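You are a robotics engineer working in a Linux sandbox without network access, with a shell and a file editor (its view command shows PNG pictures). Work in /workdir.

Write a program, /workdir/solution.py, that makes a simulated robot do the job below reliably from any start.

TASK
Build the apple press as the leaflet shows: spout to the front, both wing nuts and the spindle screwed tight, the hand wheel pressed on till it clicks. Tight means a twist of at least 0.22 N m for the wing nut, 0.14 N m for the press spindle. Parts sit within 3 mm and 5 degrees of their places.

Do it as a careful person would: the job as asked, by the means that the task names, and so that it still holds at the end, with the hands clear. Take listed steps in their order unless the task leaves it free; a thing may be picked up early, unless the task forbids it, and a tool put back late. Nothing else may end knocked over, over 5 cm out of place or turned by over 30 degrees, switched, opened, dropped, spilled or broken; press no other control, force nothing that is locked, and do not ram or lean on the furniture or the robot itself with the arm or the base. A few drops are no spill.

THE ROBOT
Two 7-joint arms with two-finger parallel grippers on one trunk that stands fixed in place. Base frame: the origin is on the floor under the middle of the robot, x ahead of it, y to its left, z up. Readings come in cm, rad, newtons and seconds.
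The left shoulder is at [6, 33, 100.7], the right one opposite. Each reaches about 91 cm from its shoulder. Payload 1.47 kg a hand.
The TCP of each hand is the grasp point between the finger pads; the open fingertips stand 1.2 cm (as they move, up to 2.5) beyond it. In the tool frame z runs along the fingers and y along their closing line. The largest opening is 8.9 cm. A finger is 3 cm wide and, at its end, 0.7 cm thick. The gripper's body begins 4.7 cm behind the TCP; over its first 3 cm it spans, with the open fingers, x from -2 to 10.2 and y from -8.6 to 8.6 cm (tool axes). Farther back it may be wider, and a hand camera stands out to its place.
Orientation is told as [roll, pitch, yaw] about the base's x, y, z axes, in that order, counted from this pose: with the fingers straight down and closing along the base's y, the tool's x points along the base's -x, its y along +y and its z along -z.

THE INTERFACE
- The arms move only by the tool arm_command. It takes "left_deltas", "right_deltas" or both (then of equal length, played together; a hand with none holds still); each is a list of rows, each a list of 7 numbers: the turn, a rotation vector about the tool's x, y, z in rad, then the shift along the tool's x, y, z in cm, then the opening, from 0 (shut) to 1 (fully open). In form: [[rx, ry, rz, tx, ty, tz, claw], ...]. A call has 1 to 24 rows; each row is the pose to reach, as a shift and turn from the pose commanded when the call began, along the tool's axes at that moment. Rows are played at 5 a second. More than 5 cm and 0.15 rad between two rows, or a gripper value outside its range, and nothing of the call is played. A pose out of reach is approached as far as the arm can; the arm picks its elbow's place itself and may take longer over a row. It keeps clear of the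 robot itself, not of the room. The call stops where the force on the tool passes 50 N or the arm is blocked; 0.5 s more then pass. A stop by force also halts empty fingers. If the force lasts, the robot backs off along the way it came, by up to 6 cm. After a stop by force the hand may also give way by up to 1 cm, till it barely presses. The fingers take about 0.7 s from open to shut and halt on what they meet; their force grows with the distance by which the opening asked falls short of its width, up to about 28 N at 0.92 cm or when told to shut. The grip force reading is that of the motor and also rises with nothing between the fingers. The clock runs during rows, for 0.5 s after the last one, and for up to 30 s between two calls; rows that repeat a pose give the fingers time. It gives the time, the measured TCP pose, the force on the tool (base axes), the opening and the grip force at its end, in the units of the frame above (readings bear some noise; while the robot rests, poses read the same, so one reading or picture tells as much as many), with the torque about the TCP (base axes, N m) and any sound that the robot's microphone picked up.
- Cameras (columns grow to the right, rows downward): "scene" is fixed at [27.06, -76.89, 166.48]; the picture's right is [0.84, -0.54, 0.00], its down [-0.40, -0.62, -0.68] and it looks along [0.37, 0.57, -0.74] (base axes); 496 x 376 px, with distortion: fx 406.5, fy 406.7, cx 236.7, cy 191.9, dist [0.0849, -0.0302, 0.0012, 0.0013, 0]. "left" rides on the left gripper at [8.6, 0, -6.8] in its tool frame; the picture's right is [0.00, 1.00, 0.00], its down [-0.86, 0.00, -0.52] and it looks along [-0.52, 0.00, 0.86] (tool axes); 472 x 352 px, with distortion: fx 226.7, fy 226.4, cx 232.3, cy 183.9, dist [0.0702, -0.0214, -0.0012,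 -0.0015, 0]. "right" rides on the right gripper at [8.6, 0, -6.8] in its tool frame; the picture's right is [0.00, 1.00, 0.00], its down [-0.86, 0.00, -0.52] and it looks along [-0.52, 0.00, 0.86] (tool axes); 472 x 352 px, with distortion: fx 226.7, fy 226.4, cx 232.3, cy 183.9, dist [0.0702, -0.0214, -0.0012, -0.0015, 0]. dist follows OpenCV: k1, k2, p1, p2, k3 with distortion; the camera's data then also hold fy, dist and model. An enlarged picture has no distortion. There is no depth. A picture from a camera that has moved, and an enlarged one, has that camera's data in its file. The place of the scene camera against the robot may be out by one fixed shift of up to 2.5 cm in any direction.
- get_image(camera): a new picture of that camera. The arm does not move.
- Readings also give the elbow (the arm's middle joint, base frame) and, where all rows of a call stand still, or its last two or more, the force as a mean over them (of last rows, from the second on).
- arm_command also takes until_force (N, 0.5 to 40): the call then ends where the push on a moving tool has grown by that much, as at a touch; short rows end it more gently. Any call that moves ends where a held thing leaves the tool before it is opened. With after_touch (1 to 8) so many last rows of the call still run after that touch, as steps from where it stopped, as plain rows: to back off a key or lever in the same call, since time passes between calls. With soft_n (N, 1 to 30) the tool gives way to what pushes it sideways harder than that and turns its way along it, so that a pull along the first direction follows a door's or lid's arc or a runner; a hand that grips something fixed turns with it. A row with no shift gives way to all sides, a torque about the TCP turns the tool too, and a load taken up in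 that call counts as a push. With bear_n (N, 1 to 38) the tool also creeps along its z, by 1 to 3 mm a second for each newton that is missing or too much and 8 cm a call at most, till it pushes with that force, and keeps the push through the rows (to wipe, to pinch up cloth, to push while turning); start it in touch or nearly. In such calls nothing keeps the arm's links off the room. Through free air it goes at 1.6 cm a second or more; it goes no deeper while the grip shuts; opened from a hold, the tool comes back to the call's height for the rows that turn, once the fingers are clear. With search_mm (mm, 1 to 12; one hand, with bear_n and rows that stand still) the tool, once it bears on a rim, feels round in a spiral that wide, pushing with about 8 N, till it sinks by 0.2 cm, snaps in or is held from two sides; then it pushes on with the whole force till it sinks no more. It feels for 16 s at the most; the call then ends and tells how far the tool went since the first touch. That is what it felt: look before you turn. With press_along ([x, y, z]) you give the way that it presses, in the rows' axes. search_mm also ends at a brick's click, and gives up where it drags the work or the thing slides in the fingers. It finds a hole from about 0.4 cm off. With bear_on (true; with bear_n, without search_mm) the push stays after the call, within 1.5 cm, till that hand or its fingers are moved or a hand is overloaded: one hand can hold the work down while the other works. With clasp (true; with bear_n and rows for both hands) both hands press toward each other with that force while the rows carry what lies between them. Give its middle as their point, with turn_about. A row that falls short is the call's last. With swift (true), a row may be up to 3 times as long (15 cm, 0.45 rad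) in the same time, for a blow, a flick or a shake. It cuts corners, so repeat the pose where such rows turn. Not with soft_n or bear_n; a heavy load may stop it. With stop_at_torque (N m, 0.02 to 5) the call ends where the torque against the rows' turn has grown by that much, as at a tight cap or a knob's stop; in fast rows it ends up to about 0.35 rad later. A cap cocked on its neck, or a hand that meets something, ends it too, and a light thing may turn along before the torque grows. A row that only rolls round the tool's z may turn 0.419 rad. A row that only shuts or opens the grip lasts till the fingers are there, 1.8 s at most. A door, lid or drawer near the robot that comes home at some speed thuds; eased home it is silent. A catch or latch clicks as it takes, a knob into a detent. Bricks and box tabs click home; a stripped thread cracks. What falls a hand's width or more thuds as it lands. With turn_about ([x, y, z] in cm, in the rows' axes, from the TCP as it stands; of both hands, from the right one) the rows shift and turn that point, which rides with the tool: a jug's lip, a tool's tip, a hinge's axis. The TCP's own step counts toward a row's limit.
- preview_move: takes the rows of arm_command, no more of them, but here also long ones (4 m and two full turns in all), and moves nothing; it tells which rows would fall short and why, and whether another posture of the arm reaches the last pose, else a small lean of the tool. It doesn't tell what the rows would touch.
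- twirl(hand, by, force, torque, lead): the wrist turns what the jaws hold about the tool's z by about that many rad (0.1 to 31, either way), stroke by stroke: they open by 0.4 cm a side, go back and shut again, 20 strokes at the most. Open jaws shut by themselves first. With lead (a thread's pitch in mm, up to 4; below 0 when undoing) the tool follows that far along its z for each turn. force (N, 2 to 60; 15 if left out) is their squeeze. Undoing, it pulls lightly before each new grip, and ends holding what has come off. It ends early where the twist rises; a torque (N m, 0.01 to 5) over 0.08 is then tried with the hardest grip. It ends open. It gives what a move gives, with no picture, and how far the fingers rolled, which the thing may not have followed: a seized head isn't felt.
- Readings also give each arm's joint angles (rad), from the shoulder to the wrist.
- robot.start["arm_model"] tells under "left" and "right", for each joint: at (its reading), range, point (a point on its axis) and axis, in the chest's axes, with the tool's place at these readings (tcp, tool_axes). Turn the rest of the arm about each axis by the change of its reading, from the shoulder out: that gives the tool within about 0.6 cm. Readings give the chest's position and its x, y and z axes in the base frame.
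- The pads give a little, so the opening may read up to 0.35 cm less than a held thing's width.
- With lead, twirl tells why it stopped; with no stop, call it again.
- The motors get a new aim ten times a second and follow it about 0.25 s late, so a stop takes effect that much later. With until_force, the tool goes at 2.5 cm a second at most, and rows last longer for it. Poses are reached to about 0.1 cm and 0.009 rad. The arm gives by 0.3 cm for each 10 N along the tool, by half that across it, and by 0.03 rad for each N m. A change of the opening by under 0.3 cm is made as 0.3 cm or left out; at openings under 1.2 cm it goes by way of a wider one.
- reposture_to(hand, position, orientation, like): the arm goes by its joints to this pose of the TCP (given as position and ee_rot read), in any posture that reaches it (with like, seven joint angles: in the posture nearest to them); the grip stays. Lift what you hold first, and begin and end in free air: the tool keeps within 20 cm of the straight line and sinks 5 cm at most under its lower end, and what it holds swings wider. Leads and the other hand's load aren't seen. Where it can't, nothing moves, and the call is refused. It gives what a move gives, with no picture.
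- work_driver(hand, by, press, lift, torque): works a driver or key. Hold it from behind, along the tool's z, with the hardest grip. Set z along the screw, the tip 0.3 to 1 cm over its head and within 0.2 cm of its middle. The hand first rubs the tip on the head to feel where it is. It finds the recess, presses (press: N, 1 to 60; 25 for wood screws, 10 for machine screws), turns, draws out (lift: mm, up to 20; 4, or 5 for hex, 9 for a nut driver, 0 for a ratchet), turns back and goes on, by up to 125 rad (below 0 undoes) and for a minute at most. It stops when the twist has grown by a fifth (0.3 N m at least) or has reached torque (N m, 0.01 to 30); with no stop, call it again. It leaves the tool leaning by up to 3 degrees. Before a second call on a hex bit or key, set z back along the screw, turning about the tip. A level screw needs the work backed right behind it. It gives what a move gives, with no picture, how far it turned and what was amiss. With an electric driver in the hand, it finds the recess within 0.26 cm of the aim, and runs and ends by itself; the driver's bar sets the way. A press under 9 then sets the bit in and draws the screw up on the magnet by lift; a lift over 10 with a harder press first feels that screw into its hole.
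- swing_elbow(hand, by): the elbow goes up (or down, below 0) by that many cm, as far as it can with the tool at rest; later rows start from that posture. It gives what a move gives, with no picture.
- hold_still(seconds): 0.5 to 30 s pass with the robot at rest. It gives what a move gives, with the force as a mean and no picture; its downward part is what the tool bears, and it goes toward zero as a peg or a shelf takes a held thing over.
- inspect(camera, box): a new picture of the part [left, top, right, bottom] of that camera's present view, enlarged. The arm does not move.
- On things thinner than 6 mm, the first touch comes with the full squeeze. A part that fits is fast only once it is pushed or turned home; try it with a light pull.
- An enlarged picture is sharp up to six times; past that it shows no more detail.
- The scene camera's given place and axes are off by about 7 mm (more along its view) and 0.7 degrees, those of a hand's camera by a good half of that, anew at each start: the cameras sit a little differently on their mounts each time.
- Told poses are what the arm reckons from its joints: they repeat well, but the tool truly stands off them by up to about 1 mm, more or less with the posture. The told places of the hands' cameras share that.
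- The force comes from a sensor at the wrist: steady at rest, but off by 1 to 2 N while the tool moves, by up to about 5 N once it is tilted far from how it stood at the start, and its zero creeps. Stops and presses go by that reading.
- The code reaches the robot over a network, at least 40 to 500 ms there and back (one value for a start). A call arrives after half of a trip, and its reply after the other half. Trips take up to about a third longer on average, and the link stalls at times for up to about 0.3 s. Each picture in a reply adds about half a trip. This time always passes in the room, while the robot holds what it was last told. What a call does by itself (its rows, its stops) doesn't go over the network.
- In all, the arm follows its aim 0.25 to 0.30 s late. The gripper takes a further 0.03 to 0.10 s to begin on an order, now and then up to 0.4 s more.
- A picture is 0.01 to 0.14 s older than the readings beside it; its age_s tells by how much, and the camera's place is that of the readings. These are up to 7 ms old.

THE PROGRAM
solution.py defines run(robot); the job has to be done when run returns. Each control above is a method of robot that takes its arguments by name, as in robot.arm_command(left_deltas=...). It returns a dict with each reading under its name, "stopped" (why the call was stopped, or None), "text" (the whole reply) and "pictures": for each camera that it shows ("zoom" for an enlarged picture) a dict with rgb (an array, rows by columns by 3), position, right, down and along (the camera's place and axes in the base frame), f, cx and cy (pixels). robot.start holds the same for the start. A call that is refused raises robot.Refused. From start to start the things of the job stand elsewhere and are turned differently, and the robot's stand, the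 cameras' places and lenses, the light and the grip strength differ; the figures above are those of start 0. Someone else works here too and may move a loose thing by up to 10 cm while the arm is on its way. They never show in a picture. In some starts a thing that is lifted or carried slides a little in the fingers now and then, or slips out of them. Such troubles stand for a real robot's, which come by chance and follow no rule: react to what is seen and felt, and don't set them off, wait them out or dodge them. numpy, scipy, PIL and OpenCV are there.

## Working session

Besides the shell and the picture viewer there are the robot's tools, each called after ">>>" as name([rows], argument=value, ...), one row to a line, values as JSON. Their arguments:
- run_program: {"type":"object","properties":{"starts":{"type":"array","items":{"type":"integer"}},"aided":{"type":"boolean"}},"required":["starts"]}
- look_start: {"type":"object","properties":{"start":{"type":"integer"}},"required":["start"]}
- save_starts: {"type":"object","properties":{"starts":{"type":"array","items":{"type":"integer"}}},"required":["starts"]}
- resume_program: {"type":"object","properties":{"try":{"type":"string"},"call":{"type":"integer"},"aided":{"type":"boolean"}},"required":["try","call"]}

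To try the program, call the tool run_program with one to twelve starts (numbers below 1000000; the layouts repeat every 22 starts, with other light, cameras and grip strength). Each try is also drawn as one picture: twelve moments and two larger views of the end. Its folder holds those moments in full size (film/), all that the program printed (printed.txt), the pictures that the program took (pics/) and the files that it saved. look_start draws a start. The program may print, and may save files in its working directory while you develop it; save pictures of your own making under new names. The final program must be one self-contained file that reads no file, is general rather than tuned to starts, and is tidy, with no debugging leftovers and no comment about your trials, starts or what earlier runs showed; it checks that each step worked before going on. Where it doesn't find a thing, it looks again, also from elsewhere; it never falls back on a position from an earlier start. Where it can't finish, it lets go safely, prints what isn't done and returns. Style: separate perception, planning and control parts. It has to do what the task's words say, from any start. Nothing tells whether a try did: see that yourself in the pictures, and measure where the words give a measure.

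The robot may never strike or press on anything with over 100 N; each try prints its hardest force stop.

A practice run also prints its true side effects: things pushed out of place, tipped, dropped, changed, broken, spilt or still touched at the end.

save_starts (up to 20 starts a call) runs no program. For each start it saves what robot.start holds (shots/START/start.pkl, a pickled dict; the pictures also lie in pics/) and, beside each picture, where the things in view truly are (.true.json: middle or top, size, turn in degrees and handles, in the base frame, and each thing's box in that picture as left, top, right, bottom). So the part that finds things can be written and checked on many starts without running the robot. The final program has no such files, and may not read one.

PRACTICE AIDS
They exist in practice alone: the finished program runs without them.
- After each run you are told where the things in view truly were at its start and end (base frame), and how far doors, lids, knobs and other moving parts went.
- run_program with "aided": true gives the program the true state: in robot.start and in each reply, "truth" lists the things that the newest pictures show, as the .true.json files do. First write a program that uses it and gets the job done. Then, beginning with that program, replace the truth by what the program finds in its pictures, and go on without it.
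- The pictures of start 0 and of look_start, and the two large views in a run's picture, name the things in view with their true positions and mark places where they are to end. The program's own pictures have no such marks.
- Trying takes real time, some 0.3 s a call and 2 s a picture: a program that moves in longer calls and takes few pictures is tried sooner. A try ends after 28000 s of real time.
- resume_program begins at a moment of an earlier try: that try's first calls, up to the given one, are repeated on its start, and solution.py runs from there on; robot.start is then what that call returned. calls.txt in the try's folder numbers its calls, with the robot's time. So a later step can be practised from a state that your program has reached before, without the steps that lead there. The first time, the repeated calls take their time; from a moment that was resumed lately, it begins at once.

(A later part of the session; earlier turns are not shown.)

```bash
cd /workdir && ls && wc -l src/*.py && cat src/a_geometry.py
```

```text
exp
pics
runs
shots
solution.py
src
start0
tools
v
  257 src/a_geometry.py
  229 src/b_parts.py
  298 src/c_fitting.py
  214 src/d_finding.py
  105 src/e_kinematics.py
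  487 src/f_planning.py
 1590 total
"""Builds the apple press with two arms.

The file has five parts: geometry, the catalogue of parts, perception, planning and control.
Lengths are in cm, angles in rad, and poses are 4 x 4 matrices in the robot's base frame.
"""
import functools
import itertools
from dataclasses import dataclass, field

import cv2
import numpy as np
from scipy.spatial.transform import Rotation

# ======================================================================================
# Geometry
# ======================================================================================

PI = np.pi
DEG = PI / 180
EYE = np.eye(4)
UP = np.array([0.0, 0.0, 1.0])


def unit(v):
    v = np.asarray(v, float)
    return v / np.maximum(np.linalg.norm(v, axis=-1, keepdims=True), 1e-12)


def wrap(angle, period=2 * PI):
    return (angle + period / 2) % period - period / 2


def shift(x=0.0, y=0.0, z=0.0):
    pose = np.eye(4)
    pose[:3, 3] = x, y, z
    return pose


def turn(x=0.0, y=0.0, z=0.0):
    """The pose that turns by the rotation vector (x, y, z)."""
    pose = np.eye(4)
    pose[:3, :3] = cv2.Rodrigues(np.array([x, y, z], float))[0]
    return pose


def inv(pose):
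    back = np.eye(4)
    back[:3, :3] = pose[:3, :3].T
    back[:3, 3] = -pose[:3, :3].T @ pose[:3, 3]
    return back


def apply(pose, points):
    return np.asarray(points, float) @ pose[:3, :3].T + pose[:3, 3]


def rotvec(pose):
    return Rotation.from_matrix(pose[:3, :3]).as_rotvec()


def yaw_of(pose):
    return np.arctan2(pose[1, 0], pose[0, 0])


def tilt_of(pose):
    return np.arccos(np.clip(pose[2, 2], -1, 1))


def about(point, rotation):
    return shift(*point) @ rotation @ shift(*-np.asarray(point))


def gap(a, b):
    """Distance and angle between two poses."""
    step = inv(a) @ b
    return np.linalg.norm(step[:3, 3]), np.linalg.norm(rotvec(step))


def blend(a, b, share):
    step = inv(a) @ b
    return a @ shift(*share * step[:3, 3]) @ turn(*share * rotvec(step))


def spread(a, b, spacing):
    """Evenly spaced points between a and b, without the ends."""
    a, b = np.asarray(a, float), np.asarray(b, float)
    count = max(1, int(round(np.linalg.norm(b - a) / spacing)))
    return a + (b - a) * ((np.arange(count) + 0.5) / count)[:, None]


def thinned(rows, limit):
    return rows[np.linspace(0, len(rows) - 1, min(limit, len(rows))).astype(int)]


def rectangle(half_x, half_y, corner=0.0, facets=1):
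    """Outline of a rectangle, anticlockwise, with its corners cut or rounded."""
    points = []
    for k, (sx, sy) in enumerate(((1, 1), (-1, 1), (-1, -1), (1, -1))):
        for a in np.linspace(0, PI / 2, facets + 1 if corner else 1) + k * PI / 2:
            points.append((sx * (half_x - corner) + corner * np.cos(a), sy * (half_y - corner) + corner * np.sin(a)))
    return np.array(points)


def polygon(radius, sides):
    a = np.arange(sides) * 2 * PI / sides
    return radius * np.column_stack([np.cos(a), np.sin(a)])


def edge_rows(points, tangent, normal_a, normal_b, crease):
    """Edge samples as rows of: point, tangent, the two faces' normals, and 1 if it shows as a crease."""
    columns = [np.broadcast_to(c, points.shape) for c in (points, tangent, normal_a, normal_b)]
    return np.hstack(columns + [np.full((len(points), 1), float(crease))])


def moved_rows(pose, rows):
    """Rows that begin with a point and go on with directions, taken into another frame."""
    out = rows.copy()
    for k in range(0, rows.shape[1] - 2, 3):
        out[:, k:k + 3] = rows[:, k:k + 3] @ pose[:3, :3].T
    out[:, :3] += pose[:3, 3]
    return out


def line_mark(outline, z, spacing, at=EYE):
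    """Edge samples of a closed outline that is drawn on, or sunk into, an upward face."""
    corners = np.column_stack([outline, np.full(len(outline), z)])
    rows = [edge_rows(spread(a, b, spacing), unit(b - a), UP, UP, True)
            for a, b in zip(corners, np.roll(corners, -1, axis=0))]
    return moved_rows(at, np.vstack(rows))


def round_mark(radius, z, spacing, at=EYE):
    around = np.pad(polygon(1.0, max(20, int(2 * PI * radius / spacing))), ((0, 0), (0, 1)))
    return moved_rows(at, edge_rows(around * radius + UP * z, np.cross(UP, around), UP, UP, True))


class Solid:
    """A ring, a disc or a convex outline, drawn out along z from `low` to `high`."""

    def __init__(self, colour, low, high, radius=None, bore=0.0, outline=None, bevel=(0.0, 0.0), at=EYE):
        self.colour, self.low, self.high, self.bore, self.bevel = colour, low, high, bore, bevel
        self.at, self.back, self.round = at, inv(at), outline is None
        self.outline = polygon(radius, 72) if self.round else np.asarray(outline, float)
        sides = unit(np.roll(self.outline, -1, axis=0) - self.outline)
        self.normals = np.column_stack([sides[:, 1], -sides[:, 0]])
        self.offsets = (self.normals * self.outline).sum(1)
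        self.radius = np.linalg.norm(self.outline, axis=1).max()
        self.middle = apply(at, (0, 0, (low + high) / 2))
        self.extent = np.hypot(self.radius, (high - low) / 2)
        self.corners = apply(at, [(*p, z) for p in thinned(self.outline, 24) for z in (low, high)])

    def distance(self, points):
        """Signed distance of points that are given in the part's frame."""
        p = apply(self.back, points)
        if self.round:
            r = np.hypot(p[:, 0], p[:, 1])
            side = np.maximum(r - self.radius, self.bore - r) if self.bore else r - self.radius
        else:
            side = (p[:, :2] @ self.normals.T - self.offsets).max(1)
        end = np.maximum(self.low - p[:, 2], p[:, 2] - self.high)
        return np.where((side > 0) & (end > 0), np.hypot(side, end), np.maximum(side, end))

    def hides(self, points, eye, shrink):
        """Which of the lines from the points to the eye pass through the solid."""
        p = apply(self.back, points)
        d = apply(self.back, eye) - p
        dz = np.where(np.abs(d[:, 2]) < 1e-9, 1e-9, d[:, 2])
        ta, tb = (self.low + shrink - p[:, 2]) / dz, (self.high - shrink - p[:, 2]) / dz
        enter, leave = np.maximum(np.minimum(ta, tb), 0), np.minimum(np.maximum(ta, tb), 1)
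        p, d = p[:, :2], d[:, :2]
        if self.round:
            nearest = np.clip(-(p * d).sum(1) / ((d * d).sum(1) + 1e-12), enter, np.maximum(enter, leave))
            r = [np.linalg.norm(p + t[:, None] * d, axis=1) for t in (nearest, enter, leave)]
            through = r[0] < self.radius - shrink
            if self.bore:
                through &= np.maximum(r[1], r[2]) > self.bore + shrink
            return through & (enter < leave)
        rate = d @ self.normals.T
        rate[np.abs(rate) < 1e-9] = 1e-9
        t = (self.offsets - shrink - p @ self.normals.T) / rate
        enter = np.maximum(enter, np.where(rate < 0, t, -np.inf).max(1))
        return enter < np.minimum(leave, np.where(rate > 0, t, np.inf).min(1))

    def _walls(self):
        """The outline and, for a ring, the bore: (corners, outward normals of the sides, bevels)."""
        yield self.outline, self.normals, self.bevel
        if self.bore:
            yield self.outline * self.bore / self.radius, -self.normals, (0.0, 0.0)

    def edges(self, spacing):
        rows = []
        for corners, normals, (foot, top) in self._walls():
            corners, normals = (np.pad(a, ((0, 0), (0, 1))) for a in (corners, normals))
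            skip = max(1, min(3, int(spacing / np.linalg.norm(corners[1] - corners[0])))) if self.round else 1
            for k, (a, b, n) in enumerate(zip(corners, np.roll(corners, -1, axis=0), normals)):
                upright = spread(a + UP * (self.low + foot), a + UP * (self.high - top), spacing)
                rows.append(edge_rows(upright, UP, n, normals[k - 1], n @ normals[k - 1] < 0.5))
                if k % skip:
                    continue
                along, tangent = spread(a, b, spacing), unit(b - a)
                for z, out, bevel in ((self.low, -UP, foot), (self.high, UP, top)):
                    if bevel:
                        slope = unit(n + out)
                        rows.append(edge_rows(along + UP * z - out * bevel, tangent, n, slope, False))
                        rows.append(edge_rows(along + UP * z - n * bevel, tangent, slope, out, False))
                    else:
                        rows.append(edge_rows(along + UP * z, tangent, n, out, True))
        return moved_rows(self.at, np.vstack(rows))

    def skin(self, spacing):
        """Rows of (point, normal) that cover the surface."""
        rows = []
        levels = np.linspace(self.low, self.high, 2 + int((self.high - self.low) / spacing))
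        for corners, normals, _ in self._walls():
            skip = max(1, min(9, int(spacing / np.linalg.norm(corners[1] - corners[0])))) if self.round else 1
            for a, b, n in list(zip(corners, np.roll(corners, -1, axis=0), normals))[::skip]:
                for p in np.linspace(a, b, 1 + int(np.linalg.norm(b - a) / spacing), endpoint=False):
                    rows += [(*p, z, *n, 0) for z in levels]
        (x0, y0), (x1, y1) = self.outline.min(0), self.outline.max(0)
        grid = np.array([(x, y, self.low) for x in spread([x0], [x1], spacing)[:, 0]
                         for y in spread([y0], [y1], spacing)[:, 0]])
        grid = grid[self.distance(apply(self.at, grid)) < 1e-6]
        rows += [(x, y, z, 0, 0, up) for x, y, _ in grid for z, up in ((self.low, -1), (self.high, 1))]
        return moved_rows(self.at, np.array(rows))


def block(colour, x, y, z, at=EYE):
    """A box between the given pairs of bounds."""
    outline = rectangle(abs(x[1] - x[0]) / 2, abs(y[1] - y[0]) / 2)
    return Solid(colour, min(z), max(z), outline=outline, at=at @ shift(np.mean(x), np.mean(y)))


class Shape:
    """A rigid thing made of solids, with the edges that a camera can see on it."""

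    def __init__(self, solids, spacing, marks=(), drawn=None):
        self.solids, self.spacing = solids, spacing
        drawn = solids if drawn is None else drawn
        self.edges = np.vstack([np.zeros((0, 13))] + [s.edges(spacing) for s in drawn] + list(marks))
        skins = [s.skin(min(2 * spacing, max(0.5, s.extent / 3))) for s in solids]
        colours = np.concatenate([[s.colour] * len(k) for s, k in zip(solids, skins)])
        skin = np.vstack(skins)
        outside = self.distance(skin[:, :3]) > -0.05
        self.skin, self.colours = skin[outside], colours[outside]
        self.points = self.skin[:, :3]
        self.middle = (self.points.min(0) + self.points.max(0)) / 2
        self.half = self.points.max(0) - self.middle + 0.1
        self.extent = np.linalg.norm(self.points - self.middle, axis=1).max()

    def distance(self, points):
        return np.min([s.distance(points) for s in self.solids], axis=0)

    def hides(self, points, eye, shrink=0.02):
        hidden = np.zeros(len(points), bool)
        for solid in self.solids:
            hidden |= solid.hides(points, eye, max(solid.bevel) * 0.6 + shrink)
        return hidden
```

```bash
cd /workdir && cat src/b_parts.py
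```

```text
# ======================================================================================
# Catalogue: the parts of the press and the hand
# ======================================================================================

POST_X, POST_TOP, ROD_TOP, BASE_TOP = 10.76, 9.5, 17.9, 1.29
PAN_FLOOR, DISC_FACE, DISC_TOP, SLOT_RADIUS, SLOT_FLOOR = 0.25, 1.8, 3.2, 4.9, 0.6
STAVE_LENGTH, SPACER_LENGTH, BEAM_TOP, BUSH_TOP = 7.5, 4.0, 2.4, 3.2
THREAD_LENGTH, COLLAR_TOP, PIN_TOP, HOLDER_FLOOR = 5.1, 6.7, 8.08, 0.8
HOOP_RECESS, HUB_TOP = 1.1, 2.6
FLIP = turn(x=PI)


@dataclass
class Site:
    """A place where the jaws can close on a part: across the y of `at`, coming along its -z or askew of it.

    The fingertips reach one of the `depths` beyond it; askew, the pads may stand off sideways by `offsets`.
    """
    at: np.ndarray
    width: float
    depths: tuple
    cost: float = 0.0
    askew: float = 90 * DEG
    offsets: tuple = (0, 0.5, 0.95)


@dataclass
class Kind:
    """A kind of thing.

    `stances` are the ways it can rest on the table, each with the range of yaws that change its outline much;
    `spins` are turns about its own axis that show only in details, and `twins` are turns that leave it the same.
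    """
    name: str
    shape: Shape
    colour: str
    stances: list
    twins: list = field(default_factory=lambda: [EYE])
    sites: list = field(default_factory=list)
    count: int = 1
    spins: list = field(default_factory=list)

    @property
    def steady(self):
        """The stances in which it may be set down for a while, each with the range of yaws that differ."""
        return {"pan": [(EYE, 2 * PI)], "hoop": [(EYE, PI)], "disc": [(EYE, PI / 4)], "plate": self.stances[:1],
                "spacer": self.stances[:1], "stave": self.stances[:1]}.get(self.name, self.stances)


def turns(count, flips=False):
    return [turn(z=2 * PI * k / count) @ flip for k in range(count) for flip in ([EYE, flips] if flips is not False else [EYE])]


def spins(period, step=3):
    return [turn(z=a * DEG) for a in np.arange(0, period, step)]


def on_side(height, lean=0.0):
    return shift(z=height) @ turn(x=PI / 2 - lean)


def base_kind():
    solids = [Solid("green", 0, BASE_TOP, outline=rectangle(13, 9.5, 1.95, 5), bevel=(0, 0.15))]
    for side in (-1, 1):
        post = shift(side * POST_X)
        solids += [Solid("green", BASE_TOP, 1.9, 1.19, bevel=(0, 0.3), at=post),
                   Solid("steel", BASE_TOP, POST_TOP, 0.9, at=post), Solid("steel", POST_TOP, ROD_TOP, 0.37, at=post)]
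        solids += [Solid("green", BASE_TOP, 2.47, 0.46, bevel=(0, 0.3), at=shift(side * x, y))
                   for x, y in ((1.48, -8.4), (6.98, 4.9))]
    label = line_mark(rectangle(3.0, 1.13), BASE_TOP, 0.2, shift(8.54, -7.84))
    sites = [Site(shift(side * POST_X, 0, POST_TOP - 1.2) @ spin, 1.8, (1.4,), 0.0, 45 * DEG, (0,))
             for side in (-1, 1) for spin in turns(24)[:12]]
    return Kind("base", Shape(solids, 0.4, [label]), "green", [(EYE, PI)], sites=sites, spins=turns(2))


def pan_kind():
    solids = [Solid("white", 0, 2.19, 8.0, 7.69), Solid("blue", 2.19, 2.4, 8.0, 7.69),
              Solid("white", PAN_FLOOR, 1.38, 0.61, bevel=(0, 0.15)),
              Solid("white", 7.9, 11.2, 0.6, at=shift(z=0.84) @ turn(x=PI / 2))]
    shape = Shape(solids + [Solid("white", 0, PAN_FLOOR, 7.9)], 0.4, drawn=solids)
    sites = [Site(shift(z=0.85) @ spin, 1.22, (0.4, 0.25, 0.1), askew=45 * DEG) for spin in turns(12)[:6]]
    sites += [Site(spin @ shift(0, 7.77, 1.5), 0.47, (1.0, 0.5), 4.0, 45 * DEG) for spin in turns(12)]
    return Kind("pan", shape, "blue", [(EYE, 0)], sites=sites, spins=spins(360))


def slot(k):
    return turn(z=k * PI / 4) @ shift(0, SLOT_RADIUS, SLOT_FLOOR)


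def disc_kind():
    solids = [Solid("wood", 0, DISC_FACE, 6.3, bevel=(0, 0.08)), Solid("wood", DISC_FACE, DISC_TOP, 1.58, bevel=(0, 0.1))]
    slots = [line_mark(rectangle(1.62, 0.42), DISC_FACE - SLOT_FLOOR, 0.25, slot(k)) for k in range(8)]
    sites = [Site(shift(z=2.55) @ turn(z=k * PI / 12), 3.16, (0.6, 0.35), askew=45 * DEG) for k in range(3)]
    return Kind("disc", Shape(solids, 0.3, slots), "wood", [(EYE, 0)], turns(8), sites, spins=spins(45))


def stave_kind():
    shape = Shape([Solid("wood", 0, STAVE_LENGTH, outline=rectangle(1.6, 0.4, 0.1), bevel=(0.1, 0.1))], 0.2)
    sites = [Site(shift(z=6.3), 0.8, (1.0, 0.5)),
             Site(shift(z=6.4) @ turn(z=PI / 2), 3.2, (0.9, 0.4, 0.1), 0.8, offsets=(0, 0.5, -0.8, -1.2))]
    stances = [(on_side(0.4), PI), (on_side(1.6) @ turn(z=PI / 2), PI), (EYE, PI)]
    return Kind("stave", shape, "wood", stances, turns(2, about((0, 0, STAVE_LENGTH / 2), FLIP)), sites, 8)


def hoop_kind():
    solids = [Solid("red", 0, 1.6, 6.0, 5.6, bevel=(0.1, 0.1)), Solid("red", HOOP_RECESS, 1.6, 5.8, 4.68)]
    lugs = [block("red", (-0.74, 0.74), (side * 5.9, side * 7.8), (0, 1.6)) for side in (-1, 1)]
    drawn = [Solid("red", 0, 1.6, 6.0, bevel=(0.1, 0.1))] + lugs
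    sites = [Site(shift(0, y, 1.0) @ turn(z=PI / 2), 1.48, (0.8, 0.5, 0.25), 0.5, 50 * DEG) for y in (7.1, 7.7)]
    sites += [Site(turn(z=a * DEG) @ shift(0, 5.22, 1.0), 1.56, (0.8, 0.4), 1.5, 50 * DEG) for a in range(30, 151, 15)]
    shape = Shape(solids + lugs, 0.3, [round_mark(4.68, 1.6, 0.3)], drawn)
    return Kind("hoop", shape, "red", [(EYE, 0)], turns(2), sites, spins=spins(180))


def plate_kind():
    solids = [Solid("wood", 0, 1.18, 4.35, bevel=(0.1, 0.1)), Solid("wood", 1.18, 6.1, 1.59, bevel=(0, 0.2)),
              Solid("steel", 6.1, 6.2, 1.04)]
    return Kind("plate", Shape(solids, 0.25), "wood", [(EYE, 0), (on_side(3.92, 29.5 * DEG) @ shift(z=-0.3), 2 * PI)],
                turns(24), [Site(shift(z=4.8), 3.18, (1.3, 0.7))])


def spacer_kind():
    ends = [round_mark(0.54, 0, 0.15, at) for at in (shift(z=SPACER_LENGTH), FLIP)]
    shape = Shape([Solid("brass", 0, SPACER_LENGTH, 1.09)], 0.15, ends)
    return Kind("spacer", shape, "brass", [(EYE, 0), (on_side(1.09), PI)],
                turns(24, about((0, 0, SPACER_LENGTH / 2), FLIP)),
                [Site(shift(z=3.0), 2.18, (1.0, 0.5), offsets=(0, 0.5, -0.7))], 2)


def beam_kind():
    solids = [block("green", (-12.6, 12.6), (-1.7, 1.7), (0, BEAM_TOP)), Solid("brass", BEAM_TOP, BUSH_TOP, 1.4)]
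    marks = [round_mark(0.65, BUSH_TOP, 0.2)]
    marks += [round_mark(r, BEAM_TOP, 0.2, shift(side * POST_X)) for side in (-1, 1) for r in (0.7, 0.41)]
    return Kind("beam", Shape(solids, 0.35, marks), "green", [(EYE, PI)], turns(2),
                [Site(shift(z=1.5), 3.4, (1.2, 0.7), askew=40 * DEG)])


def nut_kind():
    wing = [(0.8, 0.27), (1.95, 0.77), (2.25, 1.87), (1.72, 2.24), (0.8, 1.37)]
    solids = [Solid("steel", 0, 1.32, 0.9, 0.52)]
    solids += [Solid("steel", -0.17, 0.17, outline=wing, at=spin @ turn(x=PI / 2)) for spin in turns(2)]
    sites = [Site(shift(z=1.87) @ turn(z=PI / 2), 4.5, (1.2, 0.7, 0.5, 0.35), offsets=(0, 0.5, -0.5, -0.7, -0.9))]
    return Kind("nut", Shape(solids, 0.1), "steel", [(EYE, PI), (on_side(0.9), 2 * PI)], turns(2), sites, 2)


def spindle_kind():
    solids = [Solid("steel", 0, THREAD_LENGTH, 0.56, bevel=(0.1, 0)),
              Solid("steel", THREAD_LENGTH, COLLAR_TOP, outline=polygon(1.4, 12), at=turn(z=PI / 12)),
              Solid("steel", COLLAR_TOP, PIN_TOP, 0.49, bevel=(0, 0.15))]
    sites = [Site(shift(z=COLLAR_TOP - 0.8), 2.7, (0.9, 0.5), offsets=(0, 0.5, -0.5, -0.9)),
             Site(shift(z=PIN_TOP - 0.6), 0.98, (0.5,), 1.5, offsets=(0, 1.2)),
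             Site(shift(z=THREAD_LENGTH - 1.7), 1.16, (0.5,), 2.0, offsets=(0, -0.9))]
    return Kind("spindle", Shape(solids, 0.15), "steel", [(on_side(1.37), 2 * PI)], turns(12), sites, spins=spins(30, 5))


def wheel_kind():
    solids = [Solid("red", 0, 1.0, 4.57, 3.77, bevel=(0.23, 0.23)), Solid("red", 0, HUB_TOP, 1.3, bevel=(0, 0.23))]
    solids += [Solid("red", 1.2, 3.9, 0.3, at=spin @ shift(z=0.55) @ turn(y=PI / 2)) for spin in turns(5)]
    sites = [Site(shift(z=1.8) @ turn(z=k * 14.4 * DEG), 2.6, (0.7, 0.4), askew=45 * DEG) for k in range(5)]
    return Kind("wheel", Shape(solids, 0.25), "red", [(EYE, 0)], turns(5), sites, spins=spins(72, 4))


def rack_slots(rack):
    return [rack @ shift(4.6 * (i - 1.5), y, 0.6) for i in range(4) for y in (-3.2, 3.2)]


KINDS = {kind.name: kind for kind in (
    base_kind(), beam_kind(), pan_kind(), disc_kind(), hoop_kind(), wheel_kind(), plate_kind(),
    Kind("rack", Shape([block("brown", (-9.5, 9.5), (-5, 5), (0, 1.8))], 0.4), "brown", [(EYE, PI)], turns(2)),
    stave_kind(),
    Kind("holder", Shape([Solid("brown", 0, 2.8, 2.2)], 0.2, [round_mark(0.65, 2.8, 0.2)]), "brown", [(EYE, 0)]),
    spacer_kind(), spindle_kind(), nut_kind())}

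FULL_OPENING = 8.88
CAMERA_MOUNT = shift(8.63, 0, -6.8) @ turn(y=-31.25 * DEG) @ turn(z=PI / 2)


def fingertip(opening):
    """How far the fingertips stand beyond the TCP; the linkage carries them forward as it shuts."""
    return np.sqrt(5.5 ** 2 - (opening / 2 - 0.893) ** 2) - 2.97


@functools.lru_cache(None)
def finger_outline(opening):
    """The two fingers as the hand's camera sees them, in the tool frame."""
    tip, solids = fingertip(opening) - 0.04, []
    for side in turns(2):
        at = side @ shift(0, opening / 2, tip) @ turn(x=-PI / 2)
        solids += [Solid("black", 0, 0.23, outline=rectangle(1.51, 1.876, 0.284, 3) + (0, 1.95), bevel=(0.05, 0), at=at),
                   Solid("black", 0.23, 0.705, outline=rectangle(1.584, 1.95, 0.334, 3) + (0, 1.95), at=at),
                   Solid("black", 0.705, 1.36, outline=rectangle(0.857, 2, 0.686, 4) + (0, 2.8), at=at)]
    shape = Shape(solids, 0.12)
    shape.edges = shape.edges[shape.edges[:, 2] > tip - 2.9]
    shape.edges[:, 12] = 0
    return shape


@functools.lru_cache(None)
def finger_screen(opening):
    """Blocks that cover all that the fingers hide in the hand's picture, in the tool frame."""
    tip, y, solids = fingertip(opening), opening / 2, []
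    for side in turns(2):
        solids += [block("black", (-1.65, 1.65), (y - 0.03, y + 0.8), (tip - 4.0, tip + 0.05), side),
                   block("black", (-0.95, 0.95), (y, y + 1.45), (tip - 4.0, tip - 0.7), side),
                   block("black", (-1.6, 1.6), (y - 0.1, y + 2.0), (tip - 6.0, tip - 3.8), side),
                   block("black", (-1.6, 1.6), (0.5 * y - 0.3, y + 5.0), (tip - 9.0, tip - 4.8), side)]
    return Shape(solids, 3.0, drawn=[])


@functools.lru_cache(None)
def hand_balls(opening):
    """Balls (x, y, z, radius) that cover the hand, in the tool frame; those on the pads have no radius."""
    tip, y = fingertip(opening), opening / 2
    pad = [(x, tip - d) for x in np.linspace(-1.55, 1.55, 6) for d in np.arange(0, 4, 0.62)]
    pad = [(0.92 * x, z - 0.1) if abs(x) > 1.5 and z == tip else (x, z) for x, z in pad]
    half = [(x, y + out, z, 0) for x, z in pad for out in (0, 0.7)]
    half += [(x, y + 1.36, tip - d, 0) for x in (-0.7, 0, 0.7) for d in np.arange(1.0, 4.2, 0.6)]
    knuckle, elbow = np.array([y + 1.1, tip - 4.7]), np.array([0.8 * y + 4.3, tip - 6.7 - 0.25 * y])
    links = np.vstack([np.linspace(knuckle, elbow, 7), np.linspace(elbow, (4.5, -8.5), 4)])
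    half += [(x, *p, 0.75) for p in links for x in (-0.4, 0.4)]
    half += [(x, *p, 0.7) for p in np.linspace(knuckle, (1.8, -5.2), 5) for x in (-0.8, 0.8)]
    half += [(x * (1.2 + 0.16 * d), side * (4.1 - 0.06 * d), -5.7 - d, 1.0) for d in np.arange(0, 10, 1.5)
             for x, side in ((-1, 0.15), (-1, 0.5), (-1, 0.9), (0, 1), (1, 0.9), (1, 0.5), (1, 0.15), (0, 0.3))]
    half = np.array(half)
    rest = [(9.2, 0, -8.1, 2.0), (-4.4, 0, -11.9, 2.6), (0, 0, -17, 4.4), (0, 0, -21, 4.4), (0, 0, -24.5, 4.6)]
    rest += [(*p, 1.0) for p in np.linspace((8, 0, -9), (3, 0, -12.2), 5)]
    return np.vstack([half, half * (1, -1, 1, 1), rest])
```

```bash
cd /workdir && cat src/c_fitting.py
```

```text
# ======================================================================================
# Perception: fitting shapes to pictures
# ======================================================================================

TABLE_GREY = 150.0


def ramp(value, zero, one):
    return np.clip((value - zero) / (one - zero), 0, 1)


class View:
    """An undistorted picture, the true pose of its camera and the things that ride in front of it."""

    def __init__(self, picture, pose, riders=(), balance=1.0, distance=48.0):
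        self.rgb = np.asarray(picture["rgb"], np.float32) * np.float32(balance)
        self.f, self.centre = picture["f"], np.array([picture["cx"], picture["cy"]])
        self.size = np.array(self.rgb.shape[1::-1])
        self.riders, self.scale = list(riders), distance / self.f
        self.place(pose)
        self._smooth, self._flow, self._tints = {}, {}, {}

    def place(self, pose):
        self.pose, self.back, self.eye = pose, inv(pose), pose[:3, 3]

    def project(self, points):
        p = apply(self.back, points)
        return self.centre + self.f * p[..., :2] / np.maximum(p[..., 2:], 1e-3)

    def covers(self, points, border=4):
        pixels = self.project(points)
        return (pixels > border).all(-1) & (pixels < self.size - 1 - border).all(-1)

    def pixel_size(self, point):
        return max(apply(self.back, point)[2], 1.0) / self.f

    def on_level(self, pixels, z):
        """Where the pixels' lines of sight meet the height z."""
        rays = np.concatenate([(pixels - self.centre) / self.f, np.ones_like(pixels[..., :1])], -1)
        rays = rays @ self.pose[:3, :3].T
        return self.eye + rays * (z - self.eye[2]) / np.minimum(rays[..., 2:], -1e-3)

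    def smooth(self, blur):
        blur = max(0.8, round(2 * blur) / 2)
        if blur not in self._smooth:
            self._smooth[blur] = cv2.GaussianBlur(self.rgb, (0, 0), blur)
        return self._smooth[blur]

    def blurred(self, image, length, least=0.7):
        return cv2.GaussianBlur(image, (0, 0), max(least, length / self.scale))

    def grown(self, image, length):
        """The picture with its bright parts grown, or shrunk, by a length in cm."""
        width = 1 + 2 * int(min(abs(length) / self.scale + 0.5, 20))
        return (cv2.dilate if length > 0 else cv2.erode)(image, np.ones((width, width), np.uint8))

    def flow(self, blur):
        """Per pixel, the doubled direction of the colour gradient: length 1 at an edge, 0 on a plain face."""
        blur = max(1.0, round(2 * blur) / 2)
        if blur not in self._flow:
            image = self.smooth(max(0.8, 0.5 * blur))
            dx, dy = (cv2.Sobel(image, cv2.CV_32F, *order, scale=0.125) for order in ((1, 0), (0, 1)))
            xx, yy, xy = (dx * dx).sum(2), (dy * dy).sum(2), (dx * dy).sum(2)
            faint = (4.0 / max(1.0, 0.5 * blur)) ** 2
            flow = np.dstack([xx - yy, 2 * xy]) / (xx + yy + faint)[..., None]
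            self._flow[blur] = cv2.GaussianBlur(flow, (0, 0), 0.5 * blur)
        return self._flow[blur]

    def tint(self, colour):
        """Per pixel, from 0 to 1, how much it looks like a material."""
        if not self._tints:
            logs = np.log(self.smooth(1.0) / TABLE_GREY + 0.03)
            red, yellow, light = logs[..., 0] - logs[..., 1], logs[..., 1] - logs[..., 2], logs.mean(2)
            grey = ramp(np.hypot(red, yellow), 0.2, 0.1)
            plain = np.log(self.rgb.mean(2) + 12)
            busy = self.blurred(np.abs(self.blurred(plain, 0.05) - self.blurred(plain, 0.14, 1.4)), 0.12)
            self._tints = {
                "table": grey * ramp(light, -0.9, -0.6),
                "blue": ramp(yellow, -0.06, -0.16),
                "steel": grey * ramp(busy - np.percentile(busy, 35), 0.005, 0.022),
                "green": ramp(red, -0.08, -0.2),
                "red": ramp(red, 0.25, 0.45) * ramp(red - 2 * yellow, 0, 0.25),
                "brown": ramp(red, 0.12, 0.25) * ramp(light, -0.1, -0.35) * ramp(yellow - red, 0.2, 0.0),
                "wood": ramp(yellow, 0.08, 0.17) * ramp(yellow, 0.75, 0.55) * ramp(red, -0.05, 0.03) * ramp(light, -0.8, -0.5),
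                "brass": ramp(yellow, 0.2, 0.4) * ramp(yellow - red, 0.1, 0.25)}
        return self._tints[colour]

    def in_sight(self, shape, pose, local, others):
        """Which of a shape's own points lie in the picture and are hidden by nothing."""
        points = apply(pose, local)
        seen = self.covers(points)
        seen[seen] = ~shape.hides(local[seen], apply(inv(pose), self.eye))
        middle = apply(pose, shape.middle) - self.eye
        for other, at in itertools.chain(self.riders, others):
            to_other = apply(at, other.middle) - self.eye
            along = np.clip(to_other @ middle / (middle @ middle), 0, 1)
            if seen.any() and np.linalg.norm(to_other - along * middle) < other.extent + along * shape.extent:
                back = inv(at)
                seen[seen] = ~other.hides(apply(back, points[seen]), apply(back, self.eye))
        return seen

    def contour(self, shape, pose, others=(), limit=2000):
        """The visible outline and creases of a shape: points and tangents in the base frame."""
        rows = shape.edges
        sight = apply(inv(pose), self.eye) - rows[:, :3]
        a, b = (sight * rows[:, 6:9]).sum(1) > 0, (sight * rows[:, 9:12]).sum(1) > 0
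        rows = thinned(rows[(a ^ b) | (a & (rows[:, 12] > 0))], limit)
        rows = moved_rows(pose, rows[self.in_sight(shape, pose, rows[:, :3], others), :6])
        return rows[:, :3], rows[:, 3:]

    def faces(self, kind, pose, others=(), limit=200):
        """Points on the visible faces of a part that have its main colour."""
        shape = kind.shape
        facing = (unit(apply(inv(pose), self.eye) - shape.points) * shape.skin[:, 3:]).sum(1) > 0.25
        local = thinned(shape.points[facing & (shape.colours == kind.colour)], limit)
        return apply(pose, local[self.in_sight(shape, pose, local, others)])

    def silhouettes(self, bodies):
        """1 where the picture shows one of the bodies, else 0."""
        mask = np.zeros(self.size[::-1], np.uint8)
        for shape, pose in bodies:
            for solid in shape.solids:
                corners = apply(pose, solid.corners)
                if apply(self.back, corners)[:, 2].min() > 2:
                    pixels = np.clip(self.project(corners), -4000, 4000).round().astype(np.int32)
                    cv2.fillConvexPoly(mask, cv2.convexHull(pixels), 1)
        return mask

    def surround(self, shape, pose, distance, limit=48):
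        """Points that lie a distance outside a shape's outline in the picture."""
        lines, _ = cv2.findContours(self.grown(self.silhouettes([(shape, pose)]), distance), cv2.RETR_EXTERNAL,
                                    cv2.CHAIN_APPROX_NONE)
        pixels = thinned(np.vstack([np.zeros((0, 2))] + [line[:, 0] for line in lines]), limit)
        depth = apply(self.back @ pose, shape.middle)[2]
        return apply(self.pose, depth * np.column_stack([(pixels - self.centre) / self.f, np.ones(len(pixels))]))

    def across(self, points, tangents):
        """Pixels of contour points and the unit normals of the contour there."""
        pixels = self.project(points)
        along = unit(self.project(points + 0.01 * tangents) - pixels)
        return pixels, along[:, ::-1] * (-1, 1)

    def nearest_edges(self, pixels, normals, reach):
        """Offset along each normal to the best edge within `reach` pixels, and that edge's strength (0 to 1)."""
        step = max(0.6, reach / 8)
        offsets = step * np.arange(-10, 11)
        image, along = self.smooth(0.6 * step), normals[:, ::-1] * (1, -1)
        line = pixels[:, None] + offsets[:, None] * normals[:, None]
        strips = [sample(image, line + side * max(1.5, step) * along[:, None]) for side in (-1, 0, 1)]
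        profile = sum(strips) / 3
        slope = np.linalg.norm(profile[:, 2:] - profile[:, :-2], axis=2)
        askew = np.linalg.norm(strips[2] - strips[0], axis=2)[:, 2:-2] * step / max(1.5, step)
        left, mid, right = slope[:, :-2], slope[:, 1:-1], slope[:, 2:]
        strength = mid / (mid + 8.0 + 2 * askew) * ((mid >= left) & (mid > right))
        best = np.argmax(strength * np.sqrt(np.sqrt(mid)) * np.exp(-(offsets[2:-2] / reach) ** 2), axis=1)
        pick = np.arange(len(pixels)), best
        fine = 0.5 * (left[pick] - right[pick]) / np.minimum(left[pick] - 2 * mid[pick] + right[pick], -1e-6)
        return offsets[2:-2][best] + step * np.clip(fine, -0.5, 0.5), strength[pick]

    def measure(self, shape, pose, reach, others, centre):
        """Per contour point: its miss (cm), its weight, and the miss's change with a small shift and turn."""
        points, tangents = self.contour(shape, pose, others)
        if len(points) < 3:
            return np.zeros(0), np.zeros(0), np.zeros((0, 6))
        pixels, normals = self.across(points, tangents)
        pixel = self.pixel_size(points.mean(0))
        offset, strength = self.nearest_edges(pixels, normals, max(2.0, reach / pixel))
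        p = apply(self.back, points)
        plane = np.column_stack([normals, -(normals * p[:, :2]).sum(1) / p[:, 2]]) @ self.pose[:3, :3].T
        return offset * p[:, 2] / self.f, strength, np.hstack([plane, np.cross(points - centre, plane)])


def sample(image, pixels):
    """The picture's values at pixels that are given in an array of any shape."""
    flat = np.asarray(pixels, np.float32).reshape(-1, 2)
    sheet = np.pad(flat, ((0, 256 - len(flat) % 256), (0, 0))).reshape(-1, 256, 2)
    values = cv2.remap(image, sheet, None, cv2.INTER_LINEAR, borderMode=cv2.BORDER_REPLICATE)
    return values.reshape((-1,) + image.shape[2:])[:len(flat)].reshape(pixels.shape[:-1] + image.shape[2:])


@dataclass
class Fit:
    pose: np.ndarray
    support: float
    count: int

    @property
    def evidence(self):
        return (self.support - 0.3) * self.count


def freedom(shifts, turns, axes=EYE):
    """How far a pose may be off: spreads of shift (cm) and turn (rad) along the axes of a frame."""
    spreads = np.zeros((6, 6))
    spreads[:3, :3], spreads[3:, 3:] = axes[:3, :3] * shifts, axes[:3, :3] * turns
    return spreads


ON_LEVEL = freedom((1, 1, 0), (0, 0, 0.3))
NEAR_LEVEL = freedom((1, 1, 0.15), (0, 0, 0.3))
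LOOSE = freedom((1, 1, 0.5), (0.15, 0.15, 0.3))


def reaches(first, last=0.06):
    return np.geomspace(max(first, last), last, 4 + int(2.5 * np.log2(max(first, last) / last)))


def weigh(miss, strength, reach, pixel):
    scale = max(0.5 * reach, 0.7 * pixel)
    return strength ** 2 / (1 + (miss / scale) ** 2) ** 2 / (4 * scale) ** 2


def fit(views, shape, pose, spreads=ON_LEVEL, reach=0.4, others=(), centre=None):
    """Moves a pose, as far as `spreads` allows, till the shape's contour lies on the pictures' edges."""
    anchor = shape.middle if centre is None else centre
    total = np.zeros(6)
    for window in reaches(reach):
        middle = apply(pose, anchor)
        normal, pull = np.eye(6), -total
        for view in views:
            miss, strength, change = view.measure(shape, pose, window, others, middle)
            weight, change = weigh(miss, strength, window, view.pixel_size(middle)), change @ spreads
            normal += change.T @ (change * weight[:, None])
            pull += change.T @ (weight * miss)
        step = np.linalg.solve(normal, pull)
        total += step
        move = spreads @ step
        pose = shift(*move[:3]) @ about(middle, turn(*move[3:])) @ pose
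    return Fit(pose, *support(views, shape, pose, others))


def support(views, shape, pose, others=()):
    """The share of the visible contour that lies on an edge, and the number of its points."""
    hits, middle = [np.zeros(0)], apply(pose, shape.middle)
    for view in views:
        miss, strength, _ = view.measure(shape, pose, 0.08, others, middle)
        tolerance = max(0.06, view.pixel_size(middle))
        hits.append(np.clip(2.5 * strength - 0.5, 0, 1) * np.exp(-(miss / tolerance) ** 4))
    hits = np.concatenate(hits)
    return hits.sum() / max(len(hits), 12), len(hits)


def sweep(view, shape, pose, offsets, step, others=(), limit=150):
    """Per shift of a pose and per contour point, from -1 to 1, how well it follows an edge of the picture."""
    points, tangents = view.contour(shape, pose, others, limit)
    if len(points) < 8:
        return np.zeros((len(offsets), 1))
    _, normals = view.across(points, tangents)
    doubled = np.column_stack([normals[:, 0] ** 2 - normals[:, 1] ** 2, 2 * normals[:, 0] * normals[:, 1]])
    flow = view.flow(min(8.0, 0.8 * step / view.pixel_size(points.mean(0))))
    pixels = view.project(points + offsets[:, None])
    return (sample(flow, pixels) * doubled).sum(2) * ((pixels > 0) & (pixels < view.size)).all(2)


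def lattice(step, *halves):
    axes = [step * np.arange(-int(half / step), int(half / step) + 1) for half in halves]
    return np.stack(np.meshgrid(*axes, indexing="ij"), -1).reshape(-1, len(halves))


def finger_views(shots):
    """Pictures of a hand's own fingers, given as (picture, opening), as (view, tool pose, shape)."""
    return [(View(picture, CAMERA_MOUNT), EYE, finger_outline(round(opening, 2))) for picture, opening in shots]


def rough_mount(fingers):
    offsets = lattice(0.1, 1.3, 1.3, 1.3)
    scores = sum(sweep(view, shape, EYE, offsets, 0.1, limit=90).mean(1) for view, _, shape in fingers)
    return shift(*-offsets[np.argmax(scores)]) @ CAMERA_MOUNT


def adjust_mount(mount, fingers, sights=(), pose=EYE):
    """Refines the camera's pose on the hand, and with it the pose of a thing that was seen from several sides.

    `fingers` and `sights` are (view, tool pose, shape); the fingers' shape stands still in the tool frame.
    """
    spreads = np.zeros((12, 12))
    spreads[:6, :6], spreads[6:, 6:] = freedom((2, 2, 2), (0.05, 0.05, 0.05)), freedom((3, 3, 3), (0.003, 0.003, 1))
    total = np.zeros(12)
    for window in np.geomspace(0.15, 0.03, 14):
        normal, pull = np.eye(12), -total
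        for k, (view, tool, shape) in enumerate(list(fingers) + list(sights)):
            own = k < len(fingers)
            at, reach = (EYE, window) if own else (pose, 3 * window)
            view.place(tool @ mount)
            miss, strength, change = view.measure(shape, at, reach, (), at[:3, 3])
            about_tool = change[:, 3:] + np.cross(at[:3, 3] - tool[:3, 3], change[:, :3])
            change = np.hstack([-change[:, :3] @ tool[:3, :3], -about_tool @ tool[:3, :3], change * (not own)]) @ spreads
            weight = weigh(miss, strength, reach, view.pixel_size(at[:3, 3]))
            normal += change.T @ (change * weight[:, None])
            pull += change.T @ (weight * miss)
        step = np.linalg.solve(normal, pull)
        total += step
        move = spreads @ step
        mount = shift(*move[:3]) @ turn(*move[3:6]) @ mount
        pose = shift(*move[6:9]) @ about(pose[:3, 3], turn(*move[9:])) @ pose
    return mount, pose, min(support([view], shape, EYE)[0] for view, _, shape in fingers)
```

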